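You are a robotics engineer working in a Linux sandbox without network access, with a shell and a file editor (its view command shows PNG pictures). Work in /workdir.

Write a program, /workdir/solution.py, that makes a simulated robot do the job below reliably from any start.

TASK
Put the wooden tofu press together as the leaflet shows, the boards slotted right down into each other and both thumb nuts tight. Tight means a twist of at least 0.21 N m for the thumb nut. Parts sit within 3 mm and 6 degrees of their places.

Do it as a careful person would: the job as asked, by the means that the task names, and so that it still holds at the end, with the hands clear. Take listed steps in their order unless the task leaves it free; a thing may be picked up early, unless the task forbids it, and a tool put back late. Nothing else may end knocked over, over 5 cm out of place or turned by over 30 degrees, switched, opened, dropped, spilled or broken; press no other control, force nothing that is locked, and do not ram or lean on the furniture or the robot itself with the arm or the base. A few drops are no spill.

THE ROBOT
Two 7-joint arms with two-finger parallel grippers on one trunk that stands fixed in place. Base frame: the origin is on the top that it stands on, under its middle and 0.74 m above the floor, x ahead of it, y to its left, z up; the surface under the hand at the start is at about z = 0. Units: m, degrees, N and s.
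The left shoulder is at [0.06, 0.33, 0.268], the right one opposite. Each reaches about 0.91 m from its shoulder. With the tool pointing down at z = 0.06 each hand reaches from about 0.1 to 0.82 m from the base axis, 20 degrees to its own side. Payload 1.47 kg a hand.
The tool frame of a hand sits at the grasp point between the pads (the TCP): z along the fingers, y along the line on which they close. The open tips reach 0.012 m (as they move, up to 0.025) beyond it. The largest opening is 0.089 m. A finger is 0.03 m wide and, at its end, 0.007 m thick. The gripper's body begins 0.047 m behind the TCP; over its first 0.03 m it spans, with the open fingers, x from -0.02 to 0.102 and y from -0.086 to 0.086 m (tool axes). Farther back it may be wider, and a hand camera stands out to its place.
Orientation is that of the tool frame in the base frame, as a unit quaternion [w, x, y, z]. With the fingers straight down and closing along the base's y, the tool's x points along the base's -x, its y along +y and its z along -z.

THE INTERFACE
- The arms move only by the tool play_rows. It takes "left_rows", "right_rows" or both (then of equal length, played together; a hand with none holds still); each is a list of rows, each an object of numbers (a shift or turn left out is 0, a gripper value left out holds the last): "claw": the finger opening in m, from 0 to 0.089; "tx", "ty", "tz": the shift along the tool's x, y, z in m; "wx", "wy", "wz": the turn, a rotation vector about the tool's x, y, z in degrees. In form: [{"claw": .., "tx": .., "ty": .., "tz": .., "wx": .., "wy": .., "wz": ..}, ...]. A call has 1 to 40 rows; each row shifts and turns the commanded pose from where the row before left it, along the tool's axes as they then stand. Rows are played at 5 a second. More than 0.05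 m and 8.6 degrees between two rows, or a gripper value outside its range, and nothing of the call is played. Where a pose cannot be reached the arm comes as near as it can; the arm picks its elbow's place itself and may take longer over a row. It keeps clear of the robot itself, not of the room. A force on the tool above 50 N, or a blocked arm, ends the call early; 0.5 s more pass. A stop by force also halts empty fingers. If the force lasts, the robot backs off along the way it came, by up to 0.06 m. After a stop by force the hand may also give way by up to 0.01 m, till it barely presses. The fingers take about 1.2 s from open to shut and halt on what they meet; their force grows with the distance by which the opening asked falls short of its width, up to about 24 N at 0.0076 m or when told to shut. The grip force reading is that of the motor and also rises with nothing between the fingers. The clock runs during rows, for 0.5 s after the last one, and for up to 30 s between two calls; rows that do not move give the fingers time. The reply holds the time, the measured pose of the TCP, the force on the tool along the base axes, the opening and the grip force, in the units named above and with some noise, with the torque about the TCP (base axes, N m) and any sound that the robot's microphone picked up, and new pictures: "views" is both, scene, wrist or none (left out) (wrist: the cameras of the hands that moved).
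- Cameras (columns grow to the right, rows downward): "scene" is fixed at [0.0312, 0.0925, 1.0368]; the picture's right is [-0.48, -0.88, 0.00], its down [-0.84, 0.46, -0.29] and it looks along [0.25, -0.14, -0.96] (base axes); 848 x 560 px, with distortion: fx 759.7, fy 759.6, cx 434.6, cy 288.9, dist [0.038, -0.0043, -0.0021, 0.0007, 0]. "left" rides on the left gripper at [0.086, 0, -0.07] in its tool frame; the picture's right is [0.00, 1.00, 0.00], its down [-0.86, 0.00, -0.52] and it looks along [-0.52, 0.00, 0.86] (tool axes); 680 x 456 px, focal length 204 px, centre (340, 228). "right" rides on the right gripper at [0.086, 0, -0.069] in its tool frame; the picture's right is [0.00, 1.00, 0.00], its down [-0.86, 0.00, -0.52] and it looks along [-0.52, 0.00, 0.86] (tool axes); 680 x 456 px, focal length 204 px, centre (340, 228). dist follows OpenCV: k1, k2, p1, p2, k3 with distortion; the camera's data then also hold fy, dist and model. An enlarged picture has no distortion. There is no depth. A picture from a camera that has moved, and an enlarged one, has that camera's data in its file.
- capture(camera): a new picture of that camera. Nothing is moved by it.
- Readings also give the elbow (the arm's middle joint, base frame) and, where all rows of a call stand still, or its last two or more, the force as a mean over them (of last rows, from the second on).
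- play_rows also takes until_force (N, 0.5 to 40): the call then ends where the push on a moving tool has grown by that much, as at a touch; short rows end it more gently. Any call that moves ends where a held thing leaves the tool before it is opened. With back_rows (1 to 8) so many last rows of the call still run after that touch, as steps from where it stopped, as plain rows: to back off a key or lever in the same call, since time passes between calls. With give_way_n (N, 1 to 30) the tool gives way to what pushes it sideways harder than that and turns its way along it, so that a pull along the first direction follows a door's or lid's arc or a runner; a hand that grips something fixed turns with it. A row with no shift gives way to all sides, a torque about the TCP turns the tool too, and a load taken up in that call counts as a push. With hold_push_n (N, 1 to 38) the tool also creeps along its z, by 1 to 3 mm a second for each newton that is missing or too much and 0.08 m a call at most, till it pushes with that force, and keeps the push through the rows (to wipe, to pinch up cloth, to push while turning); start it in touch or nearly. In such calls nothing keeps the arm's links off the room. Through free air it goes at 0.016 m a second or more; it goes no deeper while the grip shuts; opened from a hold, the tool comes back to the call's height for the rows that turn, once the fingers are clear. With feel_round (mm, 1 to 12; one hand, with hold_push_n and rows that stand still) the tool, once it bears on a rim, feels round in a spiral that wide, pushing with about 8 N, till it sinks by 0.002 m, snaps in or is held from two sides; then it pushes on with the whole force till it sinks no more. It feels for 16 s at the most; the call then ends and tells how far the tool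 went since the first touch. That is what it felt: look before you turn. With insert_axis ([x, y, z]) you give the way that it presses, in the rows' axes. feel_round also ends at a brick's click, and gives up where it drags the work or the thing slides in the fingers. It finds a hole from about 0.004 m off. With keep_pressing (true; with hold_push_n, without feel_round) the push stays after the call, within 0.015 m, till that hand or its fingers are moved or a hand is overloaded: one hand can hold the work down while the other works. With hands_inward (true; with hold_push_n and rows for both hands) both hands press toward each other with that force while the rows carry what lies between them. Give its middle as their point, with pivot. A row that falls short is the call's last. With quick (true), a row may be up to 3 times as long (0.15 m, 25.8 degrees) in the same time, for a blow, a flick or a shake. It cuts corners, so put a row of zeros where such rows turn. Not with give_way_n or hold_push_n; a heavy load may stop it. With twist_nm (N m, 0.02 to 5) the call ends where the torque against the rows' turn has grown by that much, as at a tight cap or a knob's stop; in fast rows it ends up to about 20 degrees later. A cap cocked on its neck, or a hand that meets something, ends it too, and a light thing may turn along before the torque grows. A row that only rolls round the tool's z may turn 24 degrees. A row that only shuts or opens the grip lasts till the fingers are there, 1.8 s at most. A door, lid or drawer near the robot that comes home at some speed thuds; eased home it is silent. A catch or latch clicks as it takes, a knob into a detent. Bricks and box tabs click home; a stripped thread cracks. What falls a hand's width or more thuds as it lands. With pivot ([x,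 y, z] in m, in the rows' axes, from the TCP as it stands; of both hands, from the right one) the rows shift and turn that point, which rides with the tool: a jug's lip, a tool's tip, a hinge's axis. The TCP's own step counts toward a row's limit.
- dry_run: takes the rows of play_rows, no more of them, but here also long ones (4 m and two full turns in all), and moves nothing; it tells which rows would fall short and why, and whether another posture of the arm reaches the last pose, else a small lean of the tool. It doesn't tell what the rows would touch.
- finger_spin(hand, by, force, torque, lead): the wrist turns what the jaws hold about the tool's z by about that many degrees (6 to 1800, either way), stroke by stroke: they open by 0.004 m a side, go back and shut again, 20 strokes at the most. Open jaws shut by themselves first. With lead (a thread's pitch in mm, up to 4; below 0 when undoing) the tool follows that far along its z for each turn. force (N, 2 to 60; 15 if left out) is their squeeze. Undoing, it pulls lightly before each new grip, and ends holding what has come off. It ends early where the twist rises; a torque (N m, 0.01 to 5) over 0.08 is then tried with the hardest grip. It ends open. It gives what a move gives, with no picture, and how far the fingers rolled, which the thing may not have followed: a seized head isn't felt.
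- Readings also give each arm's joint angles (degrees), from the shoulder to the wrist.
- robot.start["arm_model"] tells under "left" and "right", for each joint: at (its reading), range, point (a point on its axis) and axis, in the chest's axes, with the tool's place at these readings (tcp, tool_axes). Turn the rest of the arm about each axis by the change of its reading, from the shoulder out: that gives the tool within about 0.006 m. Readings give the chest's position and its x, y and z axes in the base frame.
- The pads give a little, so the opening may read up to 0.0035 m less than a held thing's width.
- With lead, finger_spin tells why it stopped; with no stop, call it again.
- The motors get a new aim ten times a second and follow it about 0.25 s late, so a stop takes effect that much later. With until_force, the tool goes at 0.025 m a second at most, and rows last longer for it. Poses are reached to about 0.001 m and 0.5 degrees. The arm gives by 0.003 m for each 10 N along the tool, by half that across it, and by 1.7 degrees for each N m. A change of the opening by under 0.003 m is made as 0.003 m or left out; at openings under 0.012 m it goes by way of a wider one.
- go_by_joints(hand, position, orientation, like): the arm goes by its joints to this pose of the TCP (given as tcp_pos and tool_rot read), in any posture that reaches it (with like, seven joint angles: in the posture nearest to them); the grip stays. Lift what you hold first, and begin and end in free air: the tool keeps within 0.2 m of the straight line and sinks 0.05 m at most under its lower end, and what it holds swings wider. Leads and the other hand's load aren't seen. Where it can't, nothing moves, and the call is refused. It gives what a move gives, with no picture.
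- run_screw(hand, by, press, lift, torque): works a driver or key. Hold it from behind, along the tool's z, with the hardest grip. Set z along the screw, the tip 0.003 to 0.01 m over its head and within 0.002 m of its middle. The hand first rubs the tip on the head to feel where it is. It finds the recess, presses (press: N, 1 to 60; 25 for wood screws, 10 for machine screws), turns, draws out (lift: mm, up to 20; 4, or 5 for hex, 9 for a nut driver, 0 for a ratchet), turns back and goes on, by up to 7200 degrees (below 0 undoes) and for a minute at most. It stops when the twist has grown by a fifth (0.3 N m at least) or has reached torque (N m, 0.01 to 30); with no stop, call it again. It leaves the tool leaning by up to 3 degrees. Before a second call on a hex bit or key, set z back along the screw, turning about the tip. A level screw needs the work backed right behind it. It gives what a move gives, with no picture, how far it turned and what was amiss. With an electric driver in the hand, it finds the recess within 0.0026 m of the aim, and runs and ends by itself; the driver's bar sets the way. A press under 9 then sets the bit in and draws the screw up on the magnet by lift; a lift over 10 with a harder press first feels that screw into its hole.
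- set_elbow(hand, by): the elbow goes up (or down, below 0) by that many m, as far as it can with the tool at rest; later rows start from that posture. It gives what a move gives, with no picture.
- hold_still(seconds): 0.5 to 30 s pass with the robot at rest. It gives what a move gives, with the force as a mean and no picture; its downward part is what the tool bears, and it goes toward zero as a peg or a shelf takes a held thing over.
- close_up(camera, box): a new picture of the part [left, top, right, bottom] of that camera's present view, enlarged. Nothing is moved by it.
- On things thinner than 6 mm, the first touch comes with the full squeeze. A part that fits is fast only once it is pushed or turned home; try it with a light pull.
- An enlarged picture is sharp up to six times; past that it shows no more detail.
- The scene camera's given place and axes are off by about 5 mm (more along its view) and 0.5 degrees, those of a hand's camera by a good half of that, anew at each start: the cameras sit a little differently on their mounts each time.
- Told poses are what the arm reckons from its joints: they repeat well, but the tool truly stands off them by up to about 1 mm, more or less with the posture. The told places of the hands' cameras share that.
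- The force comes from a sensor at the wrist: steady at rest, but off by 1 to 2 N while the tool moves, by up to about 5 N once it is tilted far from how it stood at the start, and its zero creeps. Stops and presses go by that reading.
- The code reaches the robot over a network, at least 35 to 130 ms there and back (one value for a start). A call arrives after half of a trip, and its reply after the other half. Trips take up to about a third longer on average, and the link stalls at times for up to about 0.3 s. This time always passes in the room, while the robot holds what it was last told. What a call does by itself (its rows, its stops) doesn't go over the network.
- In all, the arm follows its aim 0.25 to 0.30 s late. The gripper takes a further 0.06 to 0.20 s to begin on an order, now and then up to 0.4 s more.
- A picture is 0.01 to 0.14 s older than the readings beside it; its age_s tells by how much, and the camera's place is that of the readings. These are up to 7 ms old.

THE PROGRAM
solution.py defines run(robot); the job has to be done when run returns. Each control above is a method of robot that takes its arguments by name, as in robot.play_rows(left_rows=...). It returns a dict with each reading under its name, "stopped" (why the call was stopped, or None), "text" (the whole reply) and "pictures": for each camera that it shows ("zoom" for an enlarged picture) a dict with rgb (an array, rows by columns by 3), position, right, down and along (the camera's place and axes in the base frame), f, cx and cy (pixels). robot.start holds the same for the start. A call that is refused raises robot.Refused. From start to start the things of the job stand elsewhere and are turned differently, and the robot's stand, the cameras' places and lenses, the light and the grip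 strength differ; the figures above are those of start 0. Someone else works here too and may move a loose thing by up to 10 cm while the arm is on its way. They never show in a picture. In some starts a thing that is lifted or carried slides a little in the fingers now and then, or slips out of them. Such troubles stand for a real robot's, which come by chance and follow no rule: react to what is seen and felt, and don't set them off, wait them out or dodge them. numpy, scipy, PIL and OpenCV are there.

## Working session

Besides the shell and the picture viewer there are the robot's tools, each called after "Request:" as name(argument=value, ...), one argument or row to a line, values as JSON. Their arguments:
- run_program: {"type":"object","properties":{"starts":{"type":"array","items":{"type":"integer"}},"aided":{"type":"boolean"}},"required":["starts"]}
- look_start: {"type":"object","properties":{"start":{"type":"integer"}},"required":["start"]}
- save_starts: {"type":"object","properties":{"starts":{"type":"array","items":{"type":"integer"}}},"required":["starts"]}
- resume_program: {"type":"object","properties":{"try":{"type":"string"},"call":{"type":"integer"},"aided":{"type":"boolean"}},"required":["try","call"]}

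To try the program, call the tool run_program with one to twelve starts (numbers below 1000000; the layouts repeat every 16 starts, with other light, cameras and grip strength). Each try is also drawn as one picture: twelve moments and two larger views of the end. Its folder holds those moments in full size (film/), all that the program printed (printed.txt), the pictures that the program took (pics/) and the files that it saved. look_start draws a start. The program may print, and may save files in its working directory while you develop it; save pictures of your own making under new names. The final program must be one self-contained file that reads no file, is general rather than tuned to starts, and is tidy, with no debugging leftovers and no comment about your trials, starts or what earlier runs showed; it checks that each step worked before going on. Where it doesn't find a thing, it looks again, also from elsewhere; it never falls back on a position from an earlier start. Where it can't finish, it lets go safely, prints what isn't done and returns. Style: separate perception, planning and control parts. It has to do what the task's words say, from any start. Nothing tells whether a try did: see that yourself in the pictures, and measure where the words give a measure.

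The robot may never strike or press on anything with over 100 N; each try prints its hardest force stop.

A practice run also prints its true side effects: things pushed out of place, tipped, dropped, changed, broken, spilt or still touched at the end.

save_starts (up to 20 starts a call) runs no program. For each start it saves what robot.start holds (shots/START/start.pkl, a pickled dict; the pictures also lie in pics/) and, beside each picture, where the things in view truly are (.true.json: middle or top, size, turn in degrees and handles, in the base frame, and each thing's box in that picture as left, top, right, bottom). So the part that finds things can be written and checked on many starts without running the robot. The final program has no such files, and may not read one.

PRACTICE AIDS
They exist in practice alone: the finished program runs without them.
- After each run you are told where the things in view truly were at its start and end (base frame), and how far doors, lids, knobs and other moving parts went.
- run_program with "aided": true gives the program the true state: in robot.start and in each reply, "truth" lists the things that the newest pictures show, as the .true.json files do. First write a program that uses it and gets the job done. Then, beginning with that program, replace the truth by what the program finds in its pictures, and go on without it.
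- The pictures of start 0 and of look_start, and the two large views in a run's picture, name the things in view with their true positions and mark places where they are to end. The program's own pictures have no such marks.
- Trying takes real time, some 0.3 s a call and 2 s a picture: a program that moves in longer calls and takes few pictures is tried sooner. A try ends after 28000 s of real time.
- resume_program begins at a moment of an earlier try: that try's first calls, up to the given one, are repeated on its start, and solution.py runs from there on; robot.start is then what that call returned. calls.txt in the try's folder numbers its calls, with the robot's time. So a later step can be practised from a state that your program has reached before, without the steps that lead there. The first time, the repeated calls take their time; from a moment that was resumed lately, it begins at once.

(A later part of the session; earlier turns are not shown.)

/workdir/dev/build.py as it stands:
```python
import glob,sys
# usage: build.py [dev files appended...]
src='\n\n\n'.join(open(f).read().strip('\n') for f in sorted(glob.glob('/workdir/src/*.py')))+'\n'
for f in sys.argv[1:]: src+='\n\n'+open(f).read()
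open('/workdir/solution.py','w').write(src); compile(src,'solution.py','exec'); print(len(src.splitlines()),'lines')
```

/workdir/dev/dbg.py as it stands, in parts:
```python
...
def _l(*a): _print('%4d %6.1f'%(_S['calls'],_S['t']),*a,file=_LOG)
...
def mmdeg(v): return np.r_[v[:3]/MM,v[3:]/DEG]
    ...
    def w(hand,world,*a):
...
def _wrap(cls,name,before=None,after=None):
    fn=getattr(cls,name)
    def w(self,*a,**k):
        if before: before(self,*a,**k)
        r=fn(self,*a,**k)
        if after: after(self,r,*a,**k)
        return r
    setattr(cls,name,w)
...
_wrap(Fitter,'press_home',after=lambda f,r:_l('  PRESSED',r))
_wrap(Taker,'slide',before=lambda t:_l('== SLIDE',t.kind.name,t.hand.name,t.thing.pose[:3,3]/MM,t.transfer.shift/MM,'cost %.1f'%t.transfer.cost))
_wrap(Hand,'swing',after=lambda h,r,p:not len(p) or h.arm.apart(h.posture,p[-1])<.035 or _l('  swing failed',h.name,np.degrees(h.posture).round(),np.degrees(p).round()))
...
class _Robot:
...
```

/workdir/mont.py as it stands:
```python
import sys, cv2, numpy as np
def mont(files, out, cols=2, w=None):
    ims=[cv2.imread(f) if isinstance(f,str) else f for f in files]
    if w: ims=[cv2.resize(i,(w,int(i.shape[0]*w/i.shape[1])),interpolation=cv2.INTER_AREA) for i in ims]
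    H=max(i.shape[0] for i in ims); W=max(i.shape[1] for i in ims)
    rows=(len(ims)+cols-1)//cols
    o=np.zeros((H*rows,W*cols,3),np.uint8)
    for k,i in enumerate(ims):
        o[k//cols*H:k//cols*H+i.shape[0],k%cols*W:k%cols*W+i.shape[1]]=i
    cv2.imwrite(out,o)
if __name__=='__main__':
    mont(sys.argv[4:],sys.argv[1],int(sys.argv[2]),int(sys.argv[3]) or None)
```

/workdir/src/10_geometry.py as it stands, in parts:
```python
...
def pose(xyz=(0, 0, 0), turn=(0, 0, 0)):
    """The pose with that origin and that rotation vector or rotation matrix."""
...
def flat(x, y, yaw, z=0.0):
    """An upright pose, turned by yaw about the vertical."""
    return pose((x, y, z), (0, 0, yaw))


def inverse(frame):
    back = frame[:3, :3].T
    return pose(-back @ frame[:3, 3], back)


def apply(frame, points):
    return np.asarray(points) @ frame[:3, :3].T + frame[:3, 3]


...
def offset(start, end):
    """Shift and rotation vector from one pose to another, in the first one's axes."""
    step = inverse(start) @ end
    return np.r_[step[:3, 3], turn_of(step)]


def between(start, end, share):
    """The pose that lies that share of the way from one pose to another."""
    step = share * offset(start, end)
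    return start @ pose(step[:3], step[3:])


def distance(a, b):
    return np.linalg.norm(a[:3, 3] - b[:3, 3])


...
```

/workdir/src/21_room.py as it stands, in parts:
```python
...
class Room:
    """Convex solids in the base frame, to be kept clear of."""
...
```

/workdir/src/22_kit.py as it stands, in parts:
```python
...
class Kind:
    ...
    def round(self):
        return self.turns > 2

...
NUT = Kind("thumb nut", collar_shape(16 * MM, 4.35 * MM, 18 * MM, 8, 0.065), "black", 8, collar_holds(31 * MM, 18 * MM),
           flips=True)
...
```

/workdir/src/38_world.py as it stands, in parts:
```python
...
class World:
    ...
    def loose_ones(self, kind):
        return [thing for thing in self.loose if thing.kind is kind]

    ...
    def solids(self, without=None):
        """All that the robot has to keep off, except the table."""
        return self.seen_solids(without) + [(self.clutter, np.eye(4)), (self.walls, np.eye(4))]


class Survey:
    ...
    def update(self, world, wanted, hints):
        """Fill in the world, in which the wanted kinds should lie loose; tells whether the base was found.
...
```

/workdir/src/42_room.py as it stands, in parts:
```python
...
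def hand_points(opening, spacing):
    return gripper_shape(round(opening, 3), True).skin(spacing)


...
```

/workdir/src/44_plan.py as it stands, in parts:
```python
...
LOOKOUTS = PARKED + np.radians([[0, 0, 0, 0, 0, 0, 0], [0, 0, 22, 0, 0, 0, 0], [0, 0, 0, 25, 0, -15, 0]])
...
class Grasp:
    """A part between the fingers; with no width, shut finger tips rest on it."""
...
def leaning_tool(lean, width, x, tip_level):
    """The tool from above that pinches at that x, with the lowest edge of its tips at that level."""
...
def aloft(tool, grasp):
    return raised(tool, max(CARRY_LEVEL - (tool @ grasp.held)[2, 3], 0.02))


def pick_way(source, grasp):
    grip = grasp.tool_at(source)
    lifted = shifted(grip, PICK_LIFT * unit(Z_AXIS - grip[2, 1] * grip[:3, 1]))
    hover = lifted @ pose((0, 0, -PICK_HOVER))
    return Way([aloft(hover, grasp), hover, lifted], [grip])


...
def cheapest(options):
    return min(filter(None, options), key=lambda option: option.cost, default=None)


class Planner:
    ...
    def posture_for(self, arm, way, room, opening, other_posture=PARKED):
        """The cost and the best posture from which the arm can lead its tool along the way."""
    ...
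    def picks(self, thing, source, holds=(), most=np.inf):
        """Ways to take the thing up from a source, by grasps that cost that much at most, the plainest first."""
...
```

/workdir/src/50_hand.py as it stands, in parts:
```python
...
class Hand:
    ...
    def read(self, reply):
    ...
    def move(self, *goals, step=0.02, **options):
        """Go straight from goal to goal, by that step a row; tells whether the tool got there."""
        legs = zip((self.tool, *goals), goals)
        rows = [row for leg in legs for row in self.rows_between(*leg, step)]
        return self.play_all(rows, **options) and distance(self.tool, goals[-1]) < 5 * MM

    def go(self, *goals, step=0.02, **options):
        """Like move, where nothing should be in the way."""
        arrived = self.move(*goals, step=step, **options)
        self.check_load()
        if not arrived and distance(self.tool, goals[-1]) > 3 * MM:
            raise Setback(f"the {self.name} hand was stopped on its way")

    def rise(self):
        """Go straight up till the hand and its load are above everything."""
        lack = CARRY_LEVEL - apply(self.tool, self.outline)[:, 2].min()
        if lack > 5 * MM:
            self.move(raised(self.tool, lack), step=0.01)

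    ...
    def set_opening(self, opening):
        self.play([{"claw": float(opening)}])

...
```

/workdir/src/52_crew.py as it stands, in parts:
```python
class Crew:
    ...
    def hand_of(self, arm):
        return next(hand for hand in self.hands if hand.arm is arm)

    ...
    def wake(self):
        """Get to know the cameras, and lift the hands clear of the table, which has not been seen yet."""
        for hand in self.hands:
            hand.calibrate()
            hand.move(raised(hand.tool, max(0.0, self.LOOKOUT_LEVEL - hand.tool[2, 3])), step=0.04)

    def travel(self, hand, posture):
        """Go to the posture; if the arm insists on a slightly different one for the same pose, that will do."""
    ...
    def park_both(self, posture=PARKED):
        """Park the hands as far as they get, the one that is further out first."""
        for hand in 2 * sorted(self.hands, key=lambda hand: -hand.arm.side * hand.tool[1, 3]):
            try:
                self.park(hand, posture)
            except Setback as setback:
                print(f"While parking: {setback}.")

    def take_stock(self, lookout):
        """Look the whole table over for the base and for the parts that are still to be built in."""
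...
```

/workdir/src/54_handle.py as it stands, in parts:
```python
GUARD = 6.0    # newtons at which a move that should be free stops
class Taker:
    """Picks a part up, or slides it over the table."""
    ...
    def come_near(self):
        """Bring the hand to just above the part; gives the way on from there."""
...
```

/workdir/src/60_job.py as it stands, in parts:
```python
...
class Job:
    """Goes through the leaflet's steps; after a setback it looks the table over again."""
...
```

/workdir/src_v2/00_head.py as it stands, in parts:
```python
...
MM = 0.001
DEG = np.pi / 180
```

```bash
cd /workdir; ls runs | tr '\n' ' '; for d in runs/*_start{14,30,46,62,9,25,41,57}; do [ -f $d/log.txt ] && { echo $d; grep "TAKE thumb\|SLIDE\|>>>" $d/log.txt | cut -c1-150 | tail -8; }; done; grep -n "" runs/037_start78/calls.txt | sed -n 466,476p | cut -c1-400
```

```text
002_start2 003_start2 004_start0 005_start0 006_start0 006_start12 006_start14 006_start3 006_start5 006_start7 007_start0 008_start0 009_start0 010_start9 011_start9 012_start9 013_start0 014_start0 015_start0 016_start0 017_start0 018_start0 019_start0 020_start16 020_start25 021_start32 021_start33 021_start34 021_start35 021_start36 021_start37 021_start38 021_start39 022_start40 022_start41 022_start42 022_start43 022_start44 022_start45 022_start46 022_start47 023_start0 024_start48 025_start48 026_start48 027_start48 028_start48 029_start48 030_start49 030_start50 030_start51 030_start52 031_start53 031_start54 031_start55 031_start56 031_start57 031_start58 031_start59 031_start60 031_start61 031_start62 031_start63 031_start64 032_start58 033_start58 034_start58 035_start56 035_start57 035_start58 035_start59 035_start61 035_start63 036_start32 036_start33 036_start34 036_start35 036_start36 036_start38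 036_start39 036_start40 036_start43 036_start44 036_start45 036_start47 037_start69 037_start72 037_start73 037_start74 037_start78 037_start79 runs/006_start14
runs/031_start62
 507  854.3 == TAKE thumb nut left cost 0.0 [350.78 173.76   0.  ] grasp [0. 0.]
 612 1038.3 >>> Setback: the thumb nut does not sit right.
 625 1043.8 >>> Setback: no thumb nut is in sight.
 637 1065.1 >>> Setback: no thumb nut is in sight.
 649 1088.6 >>> Setback: no thumb nut is in sight.
 661 1112.3 >>> Setback: no thumb nut is in sight.
 673 1135.3 >>> Setback: no thumb nut is in sight.
 675 1158.8 >>> Not built in: thumb nut.
runs/031_start57
  36   61.3 >>> Setback: the drain plate is not between the fingers.
  59  105.8 >>> Setback: the drain plate is not between the fingers.
 416  684.0 == TAKE thumb nut right cost 0.9 [ 114.49 -437.86   -0.02] grasp [  5.38 -30.  ]
 437  739.3 == TAKE thumb nut right cost 0.2 [ 399.82 -300.68    0.  ] grasp [0. 0.]
 540  926.9 == TAKE thumb nut right cost 1.5 [ 110.41 -252.88   -0.  ] grasp [  9.69 -40.  ]
 560  981.2 == TAKE thumb nut right cost 0.0 [225.96 -49.09   0.  ] grasp [0. 0.]
 676 1182.4 >>> The press is together.
runs/035_start57
 171  299.8 >>> Setback: the short board is not between the fingers.
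 230  393.5 >>> Setback: no short board is in sight.
 243  399.1 >>> Setback: no short board is in sight.
 271  461.1 >>> Setback: the short board is not between the fingers.
 284  466.9 >>> Setback: no short board is in sight.
 296  486.2 >>> Setback: no short board is in sight.
 308  504.8 >>> Setback: no short board is in sight.
 310  522.5 >>> Not built in: short board, plunger, press bar, buffer, buffer, thumb nut, thumb nut.
466:466 794.0 s go_by_joints
467:467 795.9 s go_by_joints
468:468 797.7 s play_rows
469:469 799.7 s go_by_joints
470:470 801.6 s go_by_joints
471:471 807.1 s play_rows
472:472 807.2 s close_up
473:473 810.7 s play_rows
474:474 811.7 s play_rows
475:475 816.5 s play_rows
476:476 818.7 s go_by_joints
```

```bash
cd /workdir; sed -n '/ 415 /,/ 472 /p' runs/037_start74/log.txt | cut -c1-200 | head -70; sed -n '/^ 119 /,/^ 168 /p' runs/037_start74/log.txt | cut -c1-200 | grep -v "held6" | tail -32
```

```text
 415  679.7 == TAKE buffer left cost 0.8 [181.47 435.55   0.  ] grasp [  9.92 -40.  ]
 420  689.9   see#158 loose s0.95 w0.93 n188 [-0.87  0.91 -0.16  0.    0.    0.  ] ERR [-0.2  0.6 -0.7]
 423  695.1   see#159 loose s0.94 w0.94 n184 [ 0.09 -0.08  0.47  0.    0.    0.  ] ERR [-0.1  0.5 -0.2]
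 425  697.4   gripped 21.2 2.1 [0.31 0.   0.5  0.   0.18 0.  ]
 428  701.6   see#160 held0.5 s0.88 w0.66 n123 [-0.13  0.02 -0.05  0.02  0.21 -0.  ] ERR [-0.2  0.1 -0. ]
 428  701.6   see#161 held6.0 s0.88 w0.66 n122 [-0.12  0.01 -0.05  0.03  0.28  0.  ] ERR [-0.2  0.1 -0. ]
 428  701.6 -- FIT buffer
 430  703.8   see#162 base s0.73 w0.74 n48 [-1.55 -0.66 -0.04  0.01  0.   -0.04] ERR [-1.3  0.5  1.7]
 433  705.9   see#163 held0.5 s0.78 w0.64 n216 [-0.17 -0.05 -0.01  0.03  0.14 -0.  ] ERR [ 0.1  0.3 -0.9]
 433  705.9   see#164 held6.0 s0.78 w0.67 n218 [-0.07 -0.07  0.08  0.03 -0.02  0.  ] ERR [ 0.1  0.3 -0.9]
 433  705.9   see#165 base s0.70 w0.40 n56 [-1.7   0.19 -0.95  0.01  0.   -0.04] ERR [-3.   0.6  0.7]
 434  708.3   lined 30 [-0.17  0.12  0.52 -0.01  0.2   0.06]
 436  708.3   see#166 held0.5 s0.78 w0.74 n218 [-0.15 -0.04 -0.04  0.03  0.15 -0.  ] ERR [-0.2  0.4 -0.8]
 436  708.3   see#167 held6.0 s0.79 w0.75 n219 [ 0.03 -0.01 -0.03  0.02  0.05  0.  ] ERR [-0.2  0.4 -0.8]
 436  708.3   see#168 base s0.66 w0.51 n37 [ 0.2  -0.3   0.19  0.   -0.   -0.05] ERR [-2.8  0.4  0.9]
 442  718.5   lined 30 [-0.74 -0.18  0.54 -0.01  0.21  0.04]
 445  723.9   see#169 held0.5 s0.39 w0.38 n51 [ 0.17 -0.    0.01 -0.    0.04  0.  ] ERR [-3.3 -0.4 -8.6]
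 445  723.9   see#170 held6.0 s0.55 w0.53 n87 [-4.27 -0.01 -6.19 -0.01  2.11 -0.  ] ERR [-3.4 -0.4 -1. ]
 445  723.9   see#171 base s0.56 w0.61 n10 [ 0.02 -0.01 -0.27  0.    0.   -0.  ] ERR [-2.8  0.3  0.6]
 445  723.9   lowered -3: [-0.91 -0.46  5.52  0.08  2.2  -0.  ] F [-0.8  0.2 -1.1] op 21.2
 447  728.6   lined 30 [-0.22 -0.4   0.48 -0.09  0.03  0.07]
 448  733.1   stop left row 19:  F [-0.5 -0.1  0.1] op 21.2 z 137.6
 450  733.1   see#172 held0.5 s0.67 w0.61 n107 [-0.44  0.02 -0.02  0.    0.02 -0.  ] ERR [-2.4  0.1 -0.8]
 450  733.1   see#173 held6.0 s0.80 w0.82 n156 [-2.72 -0.06  2.05 -0.02 -2.13  0.  ] ERR [ 0.3 -0.  -0.8]
 450  733.1   see#174 base s0.50 w0.42 n14 [ 0.03  0.29 -0.18 -0.    0.    0.05] ERR [-2.7  0.6  0.4]
 450  733.1   lowered -3: [ 2.49 -0.38  5.78  0.   -2.18  0.  ] F [-0.5 -0.1  0.1] op 21.2
 452  737.8   lined 30 [ 0.48  0.15  0.26  0.18 -0.36 -0.03]
 453  742.4   stop left row 20:  F [-0.6  0.   0. ] op 21.2 z 137.9
 455  742.4   see#175 held0.5 s0.20 w0.13 n33 [-4.96 -0.   -0.64  0.    0.29 -0.  ] ERR [ 2.1  0.3 -3.2]
 455  742.4   see#176 held6.0 s0.52 w0.43 n97 [-1.46 -0.01 -6.36 -0.01  1.83 -0.  ] ERR [-4.   0.3 -1.2]
 455  742.4   see#177 base s0.00 w0.00 n0 [0. 0. 0. 0. 0. 0.] ERR [-2.7  0.6  0.4]
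 455  742.4 >>> Setback: the base is not where it was.
 472  748.9 SURVEY#178 True [('base', 200.0, 131.0, 93), ('thumb n', 108.0, -82.0, 7), ('thumb n', 157.0, -19.0, 8), ('leaflet', 588.0, 58.0, -85), ('long ra', 361.0, -51.0, 177), ('short r', 203.0, -
 119  211.7   see#40 held0.5 s0.79 w0.61 n129 [-0.04 -0.03  0.03  0.    0.03 -0.  ] ERR [ 0.4 -0.2  0.3]
 119  211.7 -- FIT long board
 122  214.9   see#42 base s0.85 w0.74 n343 [ 0.69  0.01 -0.62  0.01 -0.04 -0.17] ERR [0.5 1.  0.5]
 125  220.9   see#43 held0.5 s0.95 w0.84 n309 [ 0.22 -0.03  0.06 -0.06 -0.01 -0.01] ERR [ 0.1 -0.7 -0. ]
 125  220.9   see#45 base s0.84 w0.82 n296 [-0.69  0.12  0.08 -0.01 -0.06 -0.16] ERR [-0.2  1.1  0.6]
 130  229.9   lined 26 [ 0.02 -0.19 -0.48 -0.18 -0.09  0.2 ]
 132  229.9   see#46 held0.5 s0.94 w0.80 n309 [ 0.18 -0.01  0.04 -0.06 -0.   -0.03] ERR [-0.3 -0.3  0.1]
 132  229.9   see#48 base s0.80 w0.71 n256 [ 0.11 -0.01  0.24 -0.01 -0.03  0.09] ERR [-0.   1.1  0.8]
 133  232.0   lined 26 [0.16 0.16 0.2  0.14 0.08 0.21]
 136  234.6   see#49 held0.5 s0.95 w0.94 n311 [ 0.16  0.01  0.07 -0.1  -0.   -0.01] ERR [ 0.2 -0.7  0.5]
 136  234.6   see#51 base s0.76 w0.67 n227 [ 0.19  0.12  0.15 -0.   -0.   -0.06] ERR [0.2 1.2 1. ]
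 136  234.6   lowered 14: [-0.27  0.54 13.51  0.13  0.15  0.17] F [-0.3  0.3 -0.4] op 8.0
 142  244.7   lined 14 [-0.    0.1  -0.39  0.19  0.07  0.25]
 143  247.0   stop right row 8:  F [-0.2  0.  -0.4] op 8.0 z 80.2
 145  247.0   see#52 held0.5 s0.92 w0.70 n294 [ 0.2  -0.01  0.01 -0.05  0.24 -0.04] ERR [ 0.1  0.  -0.3]
 145  247.0   see#54 base s0.79 w0.68 n221 [-0.08 -0.19  0.12  0.    0.    0.04] ERR [0.1 1.  1.1]
 145  247.0   lowered -3: [0.31 0.04 7.66 0.   0.56 0.23] F [-0.2  0.  -0.4] op 8.0
 149  266.3   see#55 held0.5 s0.86 w0.70 n262 [ 0.35 -0.01 -0.06 -0.12 -0.02 -0.07] ERR [ 0.  -0.2 -0.7]
 149  266.3   see#57 base s0.76 w0.63 n216 [-1.87  3.02 -0.31 -0.   -0.02  1.32] ERR [0.2 1.  0.8]
 149  266.3   lowered -3: [ 0.31  0.   -0.46  0.5   0.91  0.31] F [ 1.7  3.6 12.7] op 8.0
 151  271.0 >>> Setback: the right hand was stopped on its way.
 168  277.9 SURVEY#58 True [('base', 201.0, 130.0, 93), ('short b', 206.0, -242.0, 6), ('short b', 201.0, -200.0, 6), ('plunger', 385.0, 303.0, 3), ('press b', 359.0, 121.0, 96), ('buffer', 239.0, 398
```

```bash
cd /workdir; cat > dev/probe.py <<'E'
def run(robot):
    job=Job(_Robot(robot)); crew=job.crew; w=job.world; crew.wake(); crew.take_stock(LOOKOUTS[0])
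    h=crew.hands[1]; P=job.planner; c=h.arm.shoulder*(1,1,0)
    nut=min(w.loose_ones(NUT),key=lambda t:np.linalg.norm(t.pose[:3,3]-c))
    tr=cheapest(itertools.islice(P.picks(nut,nut.pose),12)); _l(tr.arm.side,tr.cost); h=crew.hand_of(tr.arm)
    h.set_opening(tr.grasp.opening); crew.travel(h,tr.pick.posture); way=pick_way(tr.pick.part,tr.grasp); h.go(way.aloft[1])
    b=np.arctan2(*(nut.pose[:2,3]-c[:2])[::-1]); _l('bearing',b/DEG,'tool x',h.tool[:3,0],'z',h.tool[:3,2])
    def row(a,b_):
        o=offset(a,b_); return dict(zip(("tx","ty","tz","wx","wy","wz"),np.r_[o[:3],o[3:]/DEG].tolist()))
    first=True
    for op in (.045,.037,0.0):
      h.set_opening(op)
      for lean in (10,20,30,40,55):
        lo,hi=.06,.13
        for _ in range(7):
            r=(lo+hi)/2
            t=flat(*c[:2],b)@flat(r,0,np.pi)@leaning_tool(-lean*DEG,op,0,.003)
            if t[:2,2]@(np.cos(b),np.sin(b))>0: t=flat(*c[:2],b)@flat(r,0,np.pi)@leaning_tool(lean*DEG,op,0,.003)
            up=t@pose((0,0,-.06))
            rep=robot.dry_run(**{h.name+'_rows':[row(h.tool,up),row(up,t)]})
            txt=rep['text']; ok='short' not in txt
            if first or (lean==30 and op==.045): _l(r,txt[:500],[k for k in rep if k not in robot.start]); first=False
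            lo,hi=(lo,r) if ok else (r,hi)
        t=flat(*c[:2],b)@flat(hi,0,np.pi)@leaning_tool(-lean*DEG,op,0,.003)
        if t[:2,2]@(np.cos(b),np.sin(b))>0: t=flat(*c[:2],b)@flat(hi,0,np.pi)@leaning_tool(lean*DEG,op,0,.003)
        pts=apply(t,hand_points(op,.003)); rad=np.linalg.norm(pts[:,:2]-c[:2],axis=1); k=rad.argmin()
        _l('op',op,'lean',lean,'r %.1f'%(hi/MM),'nearest %.1f at z %.0f'%(rad[k]/MM,pts[k,2]/MM),'tool x',t[:3,0])
    h.rise(); crew.park_both()
E
python3 dev/build.py dev/dbg.py dev/probe.py; python3 mont.py 2>&1 | head -3; cp runs/037_start74/d/165_base.jpg /tmp/a.jpg; python3 -c "
import cv2,numpy as np
ims=[cv2.imread('/workdir/runs/037_start74/d/%s.jpg'%n) for n in ('165_base','174_base')]
cv2.imwrite('/workdir/pics/a.png',np.vstack(ims))"
```

```text
2697 lines
Traceback (most recent call last):
  File "/workdir/mont.py", line 12, in <module>
    mont(sys.argv[4:],sys.argv[1],int(sys.argv[2]),int(sys.argv[3]) or None)
```

View /workdir/pics/a.png

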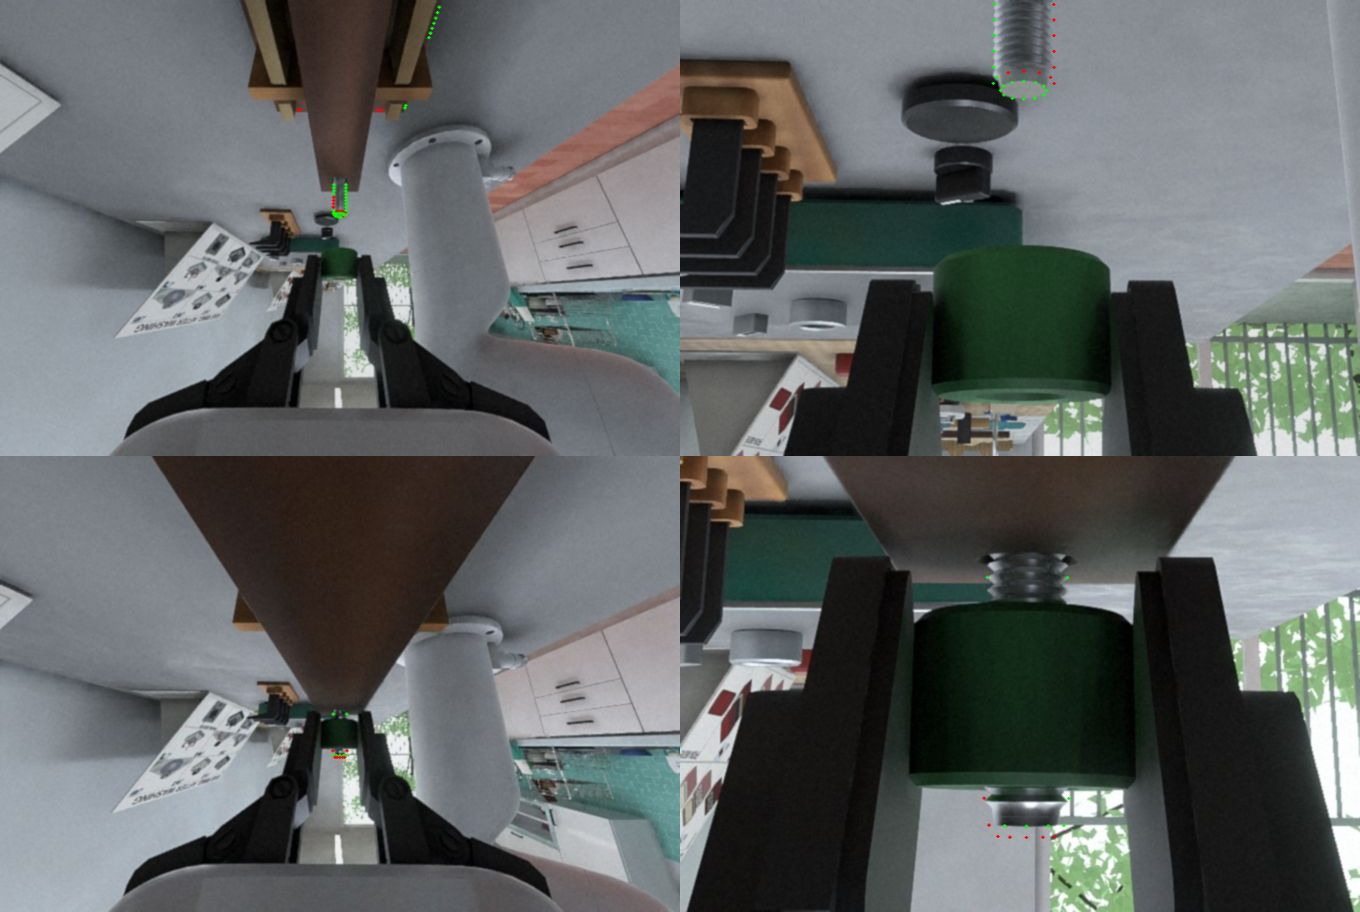

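Request:
run_program(
  starts=[78],
  aided=true,
)

```text
start 78: the program ran to its end; ended at 70 s after 141 calls; force stops 0; side effects: none; picture: runs/038_start78/film.png
truly, at the start (base frame, m): tofu press base middle [0.255, -0.035, 0.067], turned -90.0 degrees; drain plate middle [0.113, 0.085, 0.006], turned -110.0 degrees; long side board middle [0.327, -0.207, 0.04], turned -172.0 degrees; short end board middle [0.338, -0.342, 0.035], turned -157.0 degrees; long side board middle [0.332, -0.249, 0.04], turned -172.0 degrees; short end board middle [0.354, -0.381, 0.035], turned -157.0 degrees; wooden plunger middle [0.406, 0.172, 0.029], turned -84.0 degrees; press bar middle [0.392, -0.005, 0.007], turned -108.0 degrees; rubber buffer middle [0.223, 0.2, 0.008], turned 175.0 degrees; rubber buffer middle [0.149, -0.022, 0.008], turned -129.0 degrees; thumb nut middle [0.132, -0.153, 0.009], turned -112.0 degrees; thumb nut middle [0.095, -0.249, 0.009], turned 70.0 degrees; leaflet middle [0.589, -0.016, 0.133], turned -98.0 degrees; long board rack middle [0.33, -0.228, 0.01], turned -82.0 degrees; short board rack middle [0.346, -0.362, 0.01], turned -67.0 degrees; iron pot prong middle [0.345, 0.375, 0.044], turned -180.0 degrees
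truly, at the end (base frame, m): tofu press base middle [0.255, -0.035, 0.067], turned -90.0 degrees; drain plate middle [0.113, 0.085, 0.006], turned -110.0 degrees; long side board middle [0.327, -0.207, 0.04], turned -172.0 degrees; short end board middle [0.338, -0.342, 0.035], turned -157.0 degrees; long side board middle [0.332, -0.249, 0.04], turned -172.0 degrees; short end board middle [0.354, -0.381, 0.035], turned -157.0 degrees; wooden plunger middle [0.406, 0.172, 0.029], turned -84.0 degrees; press bar middle [0.392, -0.005, 0.007], turned -108.0 degrees; rubber buffer middle [0.223, 0.2, 0.008], turned 175.0 degrees; rubber buffer middle [0.149, -0.022, 0.008], turned -129.0 degrees; thumb nut middle [0.132, -0.153, 0.009], turned -112.0 degrees; thumb nut middle [0.095, -0.249, 0.009], turned 70.0 degrees
```

```bash
cd /workdir; cut -c1-620 runs/038_start78/log.txt | tail -28
```

```text
   1    0.0 cal left 0.99 [-0.66 -2.05  5.08  0.03  0.1  -0.24]
   3    1.6 cal right 1.00 [ 3.44 -1.05 -1.75  0.06  0.23  0.01]
  24   13.8 SURVEY#1 True [('base', 256.0, -35.0, 90), ('long bo', 334.0, -249.0, 8), ('long bo', 328.0, -208.0, 8), ('short b', 356.0, -382.0, 23), ('short b', 340.0, -343.0, 23), ('plunger', 408.0, 171.0, 96), ('press b', 393.0, -5.0, 72), ('drain p', 116.0, 86.0, 70), ('buffer', 226.0, 200.0, 0), ('buffer', 151.0, -23.0, 0), ('thumb n', 97.0, -251.0, -18), ('thumb n', 133.0, -154.0, 9), ('leaflet', 589.0, -16.0, -97), ('long ra', 331.0, -229.0, 8), ('short r', 348.0, -362.0, 23)]
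  24   13.8 1.0 6.023146188077955
  29   46.4 bearing 65.26838158634737 tool x [ 0.26  0.83 -0.49] z [-0.15 -0.47 -0.87]
  30   47.2 0.095 left hand would fall short: row 2 (row 2: the arm would meet the other arm; short by 0.06 m and 0.0 degrees; no clear posture reaches the last pose from here; it does with the tool turned by [-14.0, -5.0, 2.0] degrees about the base axes) ['left hand would fall short']
  30   47.2 op 0.045 lean 10 r 101.6 nearest 60.9 at z 118 tool x [ 0.41  0.89 -0.17]
  30   47.2 op 0.045 lean 20 r 85.7 nearest 62.8 at z 126 tool x [ 0.39  0.85 -0.34]
  30   47.2 0.095 every row is in reach ['every row is in reach']
  30   47.2 0.0775 left hand would fall short: row 2 (row 2: the arm would meet the robot's body; short by 0.034 m and 0.0 degrees; no clear posture reaches the last pose from here) ['left hand would fall short']
  30   47.2 0.08625 every row is in reach ['every row is in reach']
  30   47.2 0.081875 left hand would fall short: row 2 (row 2: the arm would meet the robot's body; short by 0.025 m and 0.0 degrees; no clear posture reaches the last pose from here) ['left hand would fall short']
  30   47.2 0.0840625 left hand would fall short: row 2 (row 2: the arm would meet the robot's body; short by 0.02 m and 0.0 degrees; no clear posture reaches the last pose from here; it does with the tool turned by [6.0, -13.0, 5.0] degrees about the base axes) ['left hand would fall short']
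  30   47.2 0.08515624999999999 every row is in reach ['every row is in reach']
  30   47.2 0.08460937499999999 every row is in reach ['every row is in reach']
  30   47.2 op 0.045 lean 30 r 84.6 nearest 68.5 at z 18 tool x [ 0.36  0.79 -0.5 ]
  30   47.2 op 0.045 lean 40 r 82.4 nearest 68.6 at z 22 tool x [ 0.32  0.7  -0.64]
  30   47.2 op 0.045 lean 55 r 79.7 nearest 70.2 at z 28 tool x [ 0.24  0.52 -0.82]
  31   52.5 op 0.037 lean 10 r 101.6 nearest 61.1 at z 119 tool x [ 0.41  0.89 -0.17]
  31   52.5 op 0.037 lean 20 r 86.2 nearest 63.7 at z 126 tool x [ 0.39  0.85 -0.34]
  31   52.5 op 0.037 lean 30 r 85.2 nearest 67.8 at z 18 tool x [ 0.36  0.79 -0.5 ]
  31   52.5 op 0.037 lean 40 r 82.4 nearest 67.4 at z 22 tool x [ 0.32  0.7  -0.64]
  31   52.5 op 0.037 lean 55 r 80.2 nearest 69.5 at z 28 tool x [ 0.24  0.52 -0.82]
  32   57.7 op 0.0 lean 10 r 113.6 nearest 61.0 at z 119 tool x [ 0.41  0.89 -0.17]
  32   57.7 op 0.0 lean 20 r 95.0 nearest 63.3 at z 127 tool x [ 0.39  0.85 -0.34]
  32   57.7 op 0.0 lean 30 r 90.6 nearest 64.6 at z 18 tool x [ 0.36  0.79 -0.5 ]
  32   57.7 op 0.0 lean 40 r 87.9 nearest 64.9 at z 22 tool x [ 0.32  0.7  -0.64]
  32   57.7 op 0.0 lean 55 r 83.5 nearest 66.3 at z 28 tool x [ 0.24  0.52 -0.82]
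```

```bash
cd /workdir; cat > dev/probe.py <<'E'
def run(robot):
    job=Job(_Robot(robot)); crew=job.crew; w=job.world; crew.wake(); crew.take_stock(LOOKOUTS[0])
    h=crew.hands[1]; P=job.planner; c=h.arm.shoulder*(1,1,0)
    nut=min(w.loose_ones(NUT),key=lambda t:np.linalg.norm(t.pose[:3,3]-c))
    trs=list(itertools.islice(P.picks(nut,nut.pose),12))
    def row(a,b_):
        o=offset(a,b_); return dict(zip(("tx","ty","tz","wx","wy","wz"),np.r_[o[:3],o[3:]/DEG].tolist()))
    for h in crew.hands:
      tr=cheapest(t for t in trs if t.arm is h.arm)
      if not tr: continue
      crew.park_both()
      h.set_opening(tr.grasp.opening); crew.travel(h,tr.pick.posture); way=pick_way(tr.pick.part,tr.grasp); h.go(way.aloft[1])
      b=np.arctan2(*(nut.pose[:2,3]-c[:2])[::-1]); _l(h.name,'bearing',b/DEG,'approach',np.arctan2(-h.tool[1,2],-h.tool[0,2])/DEG,'lean',np.arccos(-h.tool[2,2])/DEG,np.degrees(h.posture))
      _l(robot.dry_run(**{h.name+'_rows':[row(h.tool,way.aloft[2]),row(way.aloft[2],way.tight[0])]})['text'])
      for db,da in ((0,0),(0,20),(0,-20),(0,40),(0,-40),(-20,0),(-40,0),(-65,0),(20,0)):
       for lean in (25,40):
        lo,hi=.07,.11; why=''
        def T(r): return flat(*c[:2],b+db*DEG)@flat(r,0,np.pi+da*DEG)@leaning_tool(-lean*DEG,.045,0,.003)
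        for _ in range(6):
            r=(lo+hi)/2; t=T(r); up=t@pose((0,0,-.06))
            txt=robot.dry_run(**{h.name+'_rows':[row(h.tool,up),row(up,t)]})['text']; ok='short' not in txt
            if not ok: why=txt[28:85]
            lo,hi=(lo,r) if ok else (r,hi)
        t=T(hi); pts=apply(t,hand_points(.045,.003)); rad=np.linalg.norm(pts[:,:2]-c[:2],axis=1); k=rad.argmin()
        sph=np.linalg.norm(apply(t,(0,0,.015))[:2]-c[:2])
        _l('db',db,'da',da,'lean',lean,'r %.1f'%(hi/MM),'nearest %.1f at z %.0f'%(rad[k]/MM,pts[k,2]/MM),'sph %.1f'%(sph/MM),why)
      h.rise()
    crew.park_both()
E
python3 dev/build.py dev/dbg.py dev/probe.py
```

```text
2697 lines
```

Request:
run_program(
  starts=[78],
  aided=true,
)

```text
start 78: the program ran to its end; ended at 96 s after 258 calls; force stops 0; side effects: none; picture: runs/039_start78/film.png
truly, at the start (base frame, m): tofu press base middle [0.255, -0.035, 0.067], turned -90.0 degrees; drain plate middle [0.113, 0.085, 0.006], turned -110.0 degrees; long side board middle [0.327, -0.207, 0.04], turned -172.0 degrees; short end board middle [0.338, -0.342, 0.035], turned -157.0 degrees; long side board middle [0.332, -0.249, 0.04], turned -172.0 degrees; short end board middle [0.354, -0.381, 0.035], turned -157.0 degrees; wooden plunger middle [0.406, 0.172, 0.029], turned -84.0 degrees; press bar middle [0.392, -0.005, 0.007], turned -108.0 degrees; rubber buffer middle [0.223, 0.2, 0.008], turned 175.0 degrees; rubber buffer middle [0.149, -0.022, 0.008], turned -129.0 degrees; thumb nut middle [0.132, -0.153, 0.009], turned -112.0 degrees; thumb nut middle [0.095, -0.249, 0.009], turned 70.0 degrees; leaflet middle [0.589, -0.016, 0.133], turned -98.0 degrees; long board rack middle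 [0.33, -0.228, 0.01], turned -82.0 degrees; short board rack middle [0.346, -0.362, 0.01], turned -67.0 degrees; iron pot prong middle [0.345, 0.375, 0.044], turned -180.0 degrees
truly, at the end (base frame, m): tofu press base middle [0.255, -0.035, 0.067], turned -90.0 degrees; drain plate middle [0.113, 0.085, 0.006], turned -110.0 degrees; long side board middle [0.327, -0.207, 0.04], turned -172.0 degrees; short end board middle [0.338, -0.342, 0.035], turned -157.0 degrees; long side board middle [0.332, -0.249, 0.04], turned -172.0 degrees; short end board middle [0.354, -0.381, 0.035], turned -157.0 degrees; wooden plunger middle [0.406, 0.172, 0.029], turned -84.0 degrees; press bar middle [0.392, -0.005, 0.007], turned -108.0 degrees; rubber buffer middle [0.223, 0.2, 0.008], turned 175.0 degrees; rubber buffer middle [0.149, -0.022, 0.008], turned -129.0 degrees; thumb nut middle [0.132, -0.153, 0.009], turned -112.0 degrees; thumb nut middle [0.095, -0.249, 0.009], turned 70.0 degrees
```

```bash
cd /workdir; cut -c1-300 runs/039_start78/log.txt | tail -42
```

```text
   3    1.6 cal right 1.00 [ 3.44 -1.05 -1.75  0.06  0.23  0.01]
  24   13.8 SURVEY#1 True [('base', 256.0, -35.0, 90), ('long bo', 334.0, -249.0, 8), ('long bo', 328.0, -208.0, 8), ('short b', 356.0, -381.0, 23), ('short b', 340.0, -343.0, 23), ('plunger', 408.0, 171.0, 96), ('press b', 393.0, -5.0, 72), ('drain p', 116.0, 86.0, 70), ('buffer', 151.0, -23.0, 0),
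  29   50.4 left bearing 65.36758714638547 approach 72.57842307996206 lean 29.934706498983225 [ 95.3  16.   -8.5 128.5  59.5  13.9 104.5]
  29   50.4 left hand would fall short: row 1 (row 1: the arm would meet the robot's body; short by 0.006 m and 0.0 degrees; another posture of the arm reaches the last pose)
  29   50.4 db 0 da 0 lean 25 r 85.0 nearest 69.1 at z 16 sph 82.5 row 2 (row 2: the arm would meet the robot's body; short 
  29   50.4 db 0 da 0 lean 40 r 82.5 nearest 68.7 at z 22 sph 81.7 row 2 (row 2: the arm would meet the robot's body; short 
  29   50.4 db 0 da 20 lean 25 r 84.4 nearest 59.6 at z 16 sph 82.0 row 2 (row 2: the arm would meet the robot's body; short 
  29   50.4 db 0 da 20 lean 40 r 80.6 nearest 58.2 at z 22 sph 79.9 row 2 (row 2: the arm would meet the robot's body; short 
  29   50.4 db 0 da -20 lean 25 r 94.4 nearest 69.1 at z 16 sph 92.0 row 2 (row 2: the arm would meet the robot's body; short 
  29   50.4 db 0 da -20 lean 40 r 91.9 nearest 68.7 at z 22 sph 91.1 row 2 (row 2: the arm would meet the robot's body; short 
  29   50.4 db 0 da 40 lean 25 r 94.4 nearest 60.9 at z 16 sph 92.5 row 2 (row 2: the arm would meet the robot's body; short 
  29   50.4 db 0 da 40 lean 40 r 110.0 nearest 78.1 at z 22 sph 109.4 row 1, 2 (row 1: the arm would meet the robot's body; sho
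  29   50.4 db 0 da -40 lean 25 r 101.9 nearest 68.3 at z 16 sph 100.0 row 2 (row 2: the arm would meet the robot's body; short 
  29   50.4 db 0 da -40 lean 40 r 100.0 nearest 68.2 at z 22 sph 99.4 row 2 (row 2: the arm would meet the robot's body; short 
  29   50.4 db -20 da 0 lean 25 r 89.4 nearest 73.3 at z 16 sph 86.8 row 2 (row 2: the arm would meet the robot's body; short 
  29   50.4 db -20 da 0 lean 40 r 86.9 nearest 72.8 at z 22 sph 86.1 row 2 (row 2: the arm would meet the robot's body; short 
  29   50.4 db -40 da 0 lean 25 r 92.5 nearest 76.3 at z 16 sph 90.0 row 2 (row 2: the arm would meet the robot's body; short 
  29   50.4 db -40 da 0 lean 40 r 89.4 nearest 75.2 at z 22 sph 88.6 row 2 (row 2: the arm would meet the robot's body; short 
  29   50.4 db -65 da 0 lean 25 r 95.0 nearest 78.7 at z 16 sph 92.5 row 1 (row 1: the arm would meet the robot's body; short 
  29   50.4 db -65 da 0 lean 40 r 89.4 nearest 75.2 at z 22 sph 88.6 row 2 (row 2: the arm would meet the robot's body; short 
  29   50.4 db 20 da 0 lean 25 r 80.0 nearest 64.4 at z 16 sph 77.5 row 2 (row 2: the arm would meet the robot's body; short 
  29   50.4 db 20 da 0 lean 40 r 76.9 nearest 63.4 at z 22 sph 76.1 row 2 (row 2: the arm would meet the robot's body; short 
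  37   77.5 right bearing 65.36758714638547 approach 72.55936490844184 lean 39.89938519111211 [ 73.5 -15.1  -3.3 159.7  -2.1  75.4  -0.5]
  37   77.5 every row is in reach
  37   77.5 db 0 da 0 lean 25 r 85.6 nearest 69.7 at z 16 sph 83.1  row 2 (row 2: the arm would meet the robot's body; short
  37   77.5 db 0 da 0 lean 40 r 82.5 nearest 68.7 at z 22 sph 81.7  row 2 (row 2: the arm would meet the robot's body; short
  37   77.5 db 0 da 20 lean 25 r 83.7 nearest 59.1 at z 16 sph 81.4  row 2 (row 2: the arm would meet the robot's body; short
  37   77.5 db 0 da 20 lean 40 r 81.2 nearest 58.7 at z 22 sph 80.5  row 2 (row 2: the arm would meet the robot's body; short
  37   77.5 db 0 da -20 lean 25 r 94.4 nearest 69.1 at z 16 sph 92.0  row 2 (row 2: the arm would meet the robot's body; short
  37   77.5 db 0 da -20 lean 40 r 91.9 nearest 68.7 at z 22 sph 91.1  row 2 (row 2: the arm would meet the robot's body; short
  37   77.5 db 0 da 40 lean 25 r 94.4 nearest 60.9 at z 16 sph 92.5  row 2 (row 2: the arm would meet the robot's body; short
  37   77.5 db 0 da 40 lean 40 r 91.2 nearest 59.6 at z 22 sph 90.7  row 2 (row 2: the arm would meet the robot's body; short
  37   77.5 db 0 da -40 lean 25 r 101.9 nearest 68.3 at z 16 sph 100.0  row 2 (row 2: the arm would meet the robot's body; short
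  37   77.5 db 0 da -40 lean 40 r 100.0 nearest 68.2 at z 22 sph 99.4  row 2 (row 2: the arm would meet the robot's body; short
  37   77.5 db -20 da 0 lean 25 r 90.0 nearest 73.9 at z 16 sph 87.5  row 2 (row 2: the arm would meet the robot's body; short
  37   77.5 db -20 da 0 lean 40 r 86.9 nearest 72.8 at z 22 sph 86.1  row 2 (row 2: the arm would meet the robot's body; short
  37   77.5 db -40 da 0 lean 25 r 92.5 nearest 76.3 at z 16 sph 90.0  row 2 (row 2: the arm would meet the robot's body; short
  37   77.5 db -40 da 0 lean 40 r 89.4 nearest 75.2 at z 22 sph 88.6  row 2 (row 2: the arm would meet the robot's body; short
  37   77.5 db -65 da 0 lean 25 r 92.5 nearest 76.3 at z 16 sph 90.0  row 2 (row 2: the arm would meet the robot's body; short
  37   77.5 db -65 da 0 lean 40 r 89.4 nearest 75.2 at z 22 sph 88.6  row 2 (row 2: the arm would meet the robot's body; short
  37   77.5 db 20 da 0 lean 25 r 79.4 nearest 63.8 at z 16 sph 76.8  row 2 (row 2: the arm would meet the robot's body; short
  37   77.5 db 20 da 0 lean 40 r 76.9 nearest 63.4 at z 22 sph 76.1  row 2 (row 2: the arm would meet the robot's body; short
```

```bash
cd /workdir; cat >> dev/dbg.py <<'E'
def _after_move(h,r,*goals,**k):
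    if not r and not h.stopped: _l('  SHORT',h.name,mmdeg(offset(h.tool,goals[-1])),np.degrees(h.posture).round(),_S.get('text','').split('time_s')[0][:300].replace('\n',' '))
_wrap(Hand,'move',after=_after_move)
_wrap(Hand,'read',before=lambda h,reply:_S.__setitem__('text',reply.get('text','')))
E
cat > dev/probe.py <<'E'
def run(robot):
    job=Job(_Robot(robot)); crew=job.crew; w=job.world; crew.wake(); crew.take_stock(LOOKOUTS[0])
    h=crew.hands[1]; P=job.planner; c=h.arm.shoulder*(1,1,0); _l(np.degrees(h.arm.low),np.degrees(h.arm.high))
    nut=min(w.loose_ones(NUT),key=lambda t:np.linalg.norm(t.pose[:3,3]-c))
    trs=list(itertools.islice(P.picks(nut,nut.pose),12))
    def row(a,b_):
        o=offset(a,b_); return dict(zip(("tx","ty","tz","wx","wy","wz"),np.r_[o[:3],o[3:]/DEG].tolist()))
    tr=cheapest(t for t in trs if t.arm is h.arm); tk=Taker(crew,tr)
    way=tk.come_near()
    _l(h.name,'approach',np.arctan2(-h.tool[1,2],-h.tool[0,2])/DEG,'lean',np.arccos(-h.tool[2,2])/DEG,np.degrees(h.posture),nut.pose[:3,3]/MM)
    _l(robot.dry_run(**{h.name+'_rows':[row(h.tool,way.tight[0])]})['text'])
    h.move(way.tight[0],step=.004,until_force=GUARD); _l(_S['text']); _l(mmdeg(offset(h.tool,way.tight[0])))
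    pts=apply(h.tool,hand_points(.045,.003)); rad=np.linalg.norm(pts[:,:2]-c[:2]-(.016,0),axis=1); k=rad.argmin(); _l(rad[k]/MM,pts[k]/MM)
    h.move(way.tight[0],step=.004); _l(_S['text']); _l(mmdeg(offset(h.tool,way.tight[0])))
    h.rise()
    crew.park_both()
E
python3 dev/build.py dev/dbg.py dev/probe.py
```

```text
2689 lines
```

Request:
run_program(
  starts=[78],
  aided=true,
)

```text
start 78: the program crashed; ended at 50 s after 31 calls; force stops 0; side effects: none; picture: runs/040_start78/film.png
truly, at the start (base frame, m): tofu press base middle [0.255, -0.035, 0.067], turned -90.0 degrees; drain plate middle [0.113, 0.085, 0.006], turned -110.0 degrees; long side board middle [0.327, -0.207, 0.04], turned -172.0 degrees; short end board middle [0.338, -0.342, 0.035], turned -157.0 degrees; long side board middle [0.332, -0.249, 0.04], turned -172.0 degrees; short end board middle [0.354, -0.381, 0.035], turned -157.0 degrees; wooden plunger middle [0.406, 0.172, 0.029], turned -84.0 degrees; press bar middle [0.392, -0.005, 0.007], turned -108.0 degrees; rubber buffer middle [0.223, 0.2, 0.008], turned 175.0 degrees; rubber buffer middle [0.149, -0.022, 0.008], turned -129.0 degrees; thumb nut middle [0.132, -0.153, 0.009], turned -112.0 degrees; thumb nut middle [0.095, -0.249, 0.009], turned 70.0 degrees; leaflet middle [0.589, -0.016, 0.133], turned -98.0 degrees; long board rack middle [0.33, -0.228, 0.01], turned -82.0 degrees; short board rack middle [0.346, -0.362, 0.01], turned -67.0 degrees; iron pot prong middle [0.345, 0.375, 0.044], turned -180.0 degrees
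truly, at the end (base frame, m): tofu press base middle [0.255, -0.035, 0.067], turned -90.0 degrees; drain plate middle [0.113, 0.085, 0.006], turned -110.0 degrees; long side board middle [0.327, -0.207, 0.04], turned -172.0 degrees; short end board middle [0.338, -0.342, 0.035], turned -157.0 degrees; long side board middle [0.332, -0.249, 0.04], turned -172.0 degrees; short end board middle [0.354, -0.381, 0.035], turned -157.0 degrees; wooden plunger middle [0.406, 0.172, 0.029], turned -84.0 degrees; press bar middle [0.392, -0.005, 0.007], turned -108.0 degrees; rubber buffer middle [0.223, 0.2, 0.008], turned 175.0 degrees; rubber buffer middle [0.149, -0.022, 0.008], turned -129.0 degrees; thumb nut middle [0.132, -0.153, 0.009], turned -112.0 degrees; thumb nut middle [0.095, -0.249, 0.009], turned 70.0 degrees; long board rack middle [0.33, -0.228, 0.01], turned -82.0 degrees; short board rack middle [0.346, -0.362, 0.01], turned -67.0 degrees
Traceback (most recent call last):
  File "solution.py", line 2682, in run
    way=tk.come_near()
  File "solution.py", line 2162, in come_near
    hand.go(*way.aloft[1:], step=0.005, until_force=GUARD)
    ~~~~~~~^^^^^^^^^^^^^^^^^^^^^^^^^^^^^^^^^^^^^^^^^^^^^^^
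  File "solution.py", line 1965, in go
    raise Setback(f"the {self.name} hand was stopped on its way")
<run_path>.Setback: the right hand was stopped on its way
```

```bash
cd /workdir; cut -c1-500 runs/040_start78/log.txt | tail -60 | grep -v "^chest\|^left_"
```

```text
   1    0.0 cal left 0.99 [-0.66 -2.05  5.08  0.03  0.1  -0.24]
   3    1.6 cal right 1.00 [ 3.44 -1.05 -1.75  0.06  0.23  0.01]
  24   13.8 SURVEY#1 True [('base', 256.0, -35.0, 90), ('long bo', 334.0, -249.0, 8), ('long bo', 328.0, -208.0, 8), ('short b', 356.0, -382.0, 23), ('short b', 340.0, -343.0, 23), ('plunger', 408.0, 171.0, 96), ('press b', 393.0, -5.0, 72), ('drain p', 116.0, 86.0, 70), ('buffer', 226.0, 200.0, 0), ('buffer', 151.0, -23.0, 0), ('thumb n', 96.0, -251.0, -17), ('thumb n', 133.0, -154.0, 2), ('leaflet', 589.0, -16.0, -97), ('long ra', 331.0, -228.0, 8), ('short r', 348.0, -362.0, 23)]
  24   13.8 [-175. -116. -175.   -3. -175.  -95. -175.] [175. 118. 175. 181. 175. 178. 175.]
  30   46.3   see#2 loose s0.83 w0.76 n183 [-0.1  -2.09 -0.21  0.    0.   -2.45] ERR [ 1.  -0.2 -0.7]
  31   49.9   SHORT right [0.21 0.32 7.87 0.16 0.17 0.11] [129. -74. -79. 171. -54.  96.  47.] 
```

```bash
cd /workdir; python3 - <<'E'
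s=open('dev/dbg.py').read().replace(".split('time_s')[0][:300].replace('\\n',' ')",".replace('\\n',' ')[:0]+str(_S.get('notes'))")
s=s.replace("_S.__setitem__('text',reply.get('text',''))","_S.update(text=reply.get('text',''),notes=[l[:250] for l in reply.get('text','').split('\\n') if not re.match(r'left_|right_|chest|time_s',l)])")
open('dev/dbg.py','w').write(s)
E
cat > dev/probe.py <<'E'
def run(robot):
    job=Job(_Robot(robot)); crew=job.crew; w=job.world; crew.wake(); crew.take_stock(LOOKOUTS[0])
    P=job.planner; c=crew.hands[1].arm.shoulder*(1,1,0)
    nut=min(w.loose_ones(NUT),key=lambda t:np.linalg.norm(t.pose[:3,3]-c)); w.loose.remove(nut)
    t=min((t for t in _S['truth'] if t['name']=='thumb nut'),key=lambda t:np.linalg.norm(np.subtract(t['centre'],c)))
    P.pedestals=Room([]); room=Room(w.solids())
    def row(a,b_):
        o=offset(a,b_); return dict(zip(("tx","ty","tz","wx","wy","wz"),np.r_[o[:3],o[3:]/DEG].tolist()))
    for h in crew.hands[::-1]:
      crew.park_both(); h.set_opening(.045)
      for lean,shift in ((30,.008),(40,.0),(50,0),(20,.01),(30,0)):
        part=flat(*t['centre'][:2],np.radians(t['yaw']+180))
        tool=leaning_tool(-lean*DEG,.031,-shift,.003); g=Grasp(NUT,.031,inverse(tool)); way=pick_way(part,g)
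        cost,post=P.posture_for(h.arm,way,room,.045)
        if not np.isfinite(cost): _l(h.name,lean,'no posture'); continue
        try:
            crew.travel(h,post); h.go(way.aloft[1])
        except Setback as e: _l(e); continue
        _l(h.name,lean,shift,'cost %.1f'%cost,'tcp',way.tight[0][:3,3]/MM,np.degrees(h.posture).round(),robot.dry_run(**{h.name+'_rows':[row(h.tool,way.aloft[2]),row(way.aloft[2],way.tight[0])]})['text'][:120])
        for k,goal in enumerate([between(way.aloft[1],way.aloft[2],s) for s in(.5,.7,.85,1)]+[between(way.aloft[2],way.tight[0],s) for s in(.5,1)]):
            p0=h.posture; h.move(goal,step=.004,until_force=GUARD)
            _l('   ',k,'miss %.1f'%(distance(h.tool,goal)/MM),np.degrees(h.posture).round(),_S['notes'])
            if distance(h.tool,goal)>.003 or np.abs(h.posture-p0).max()>.4: break
        h.move(h.tool@pose((0,0,-.06))); h.rise()
    crew.park_both()
E
python3 dev/build.py dev/dbg.py dev/probe.py
```

```text
2698 lines
```

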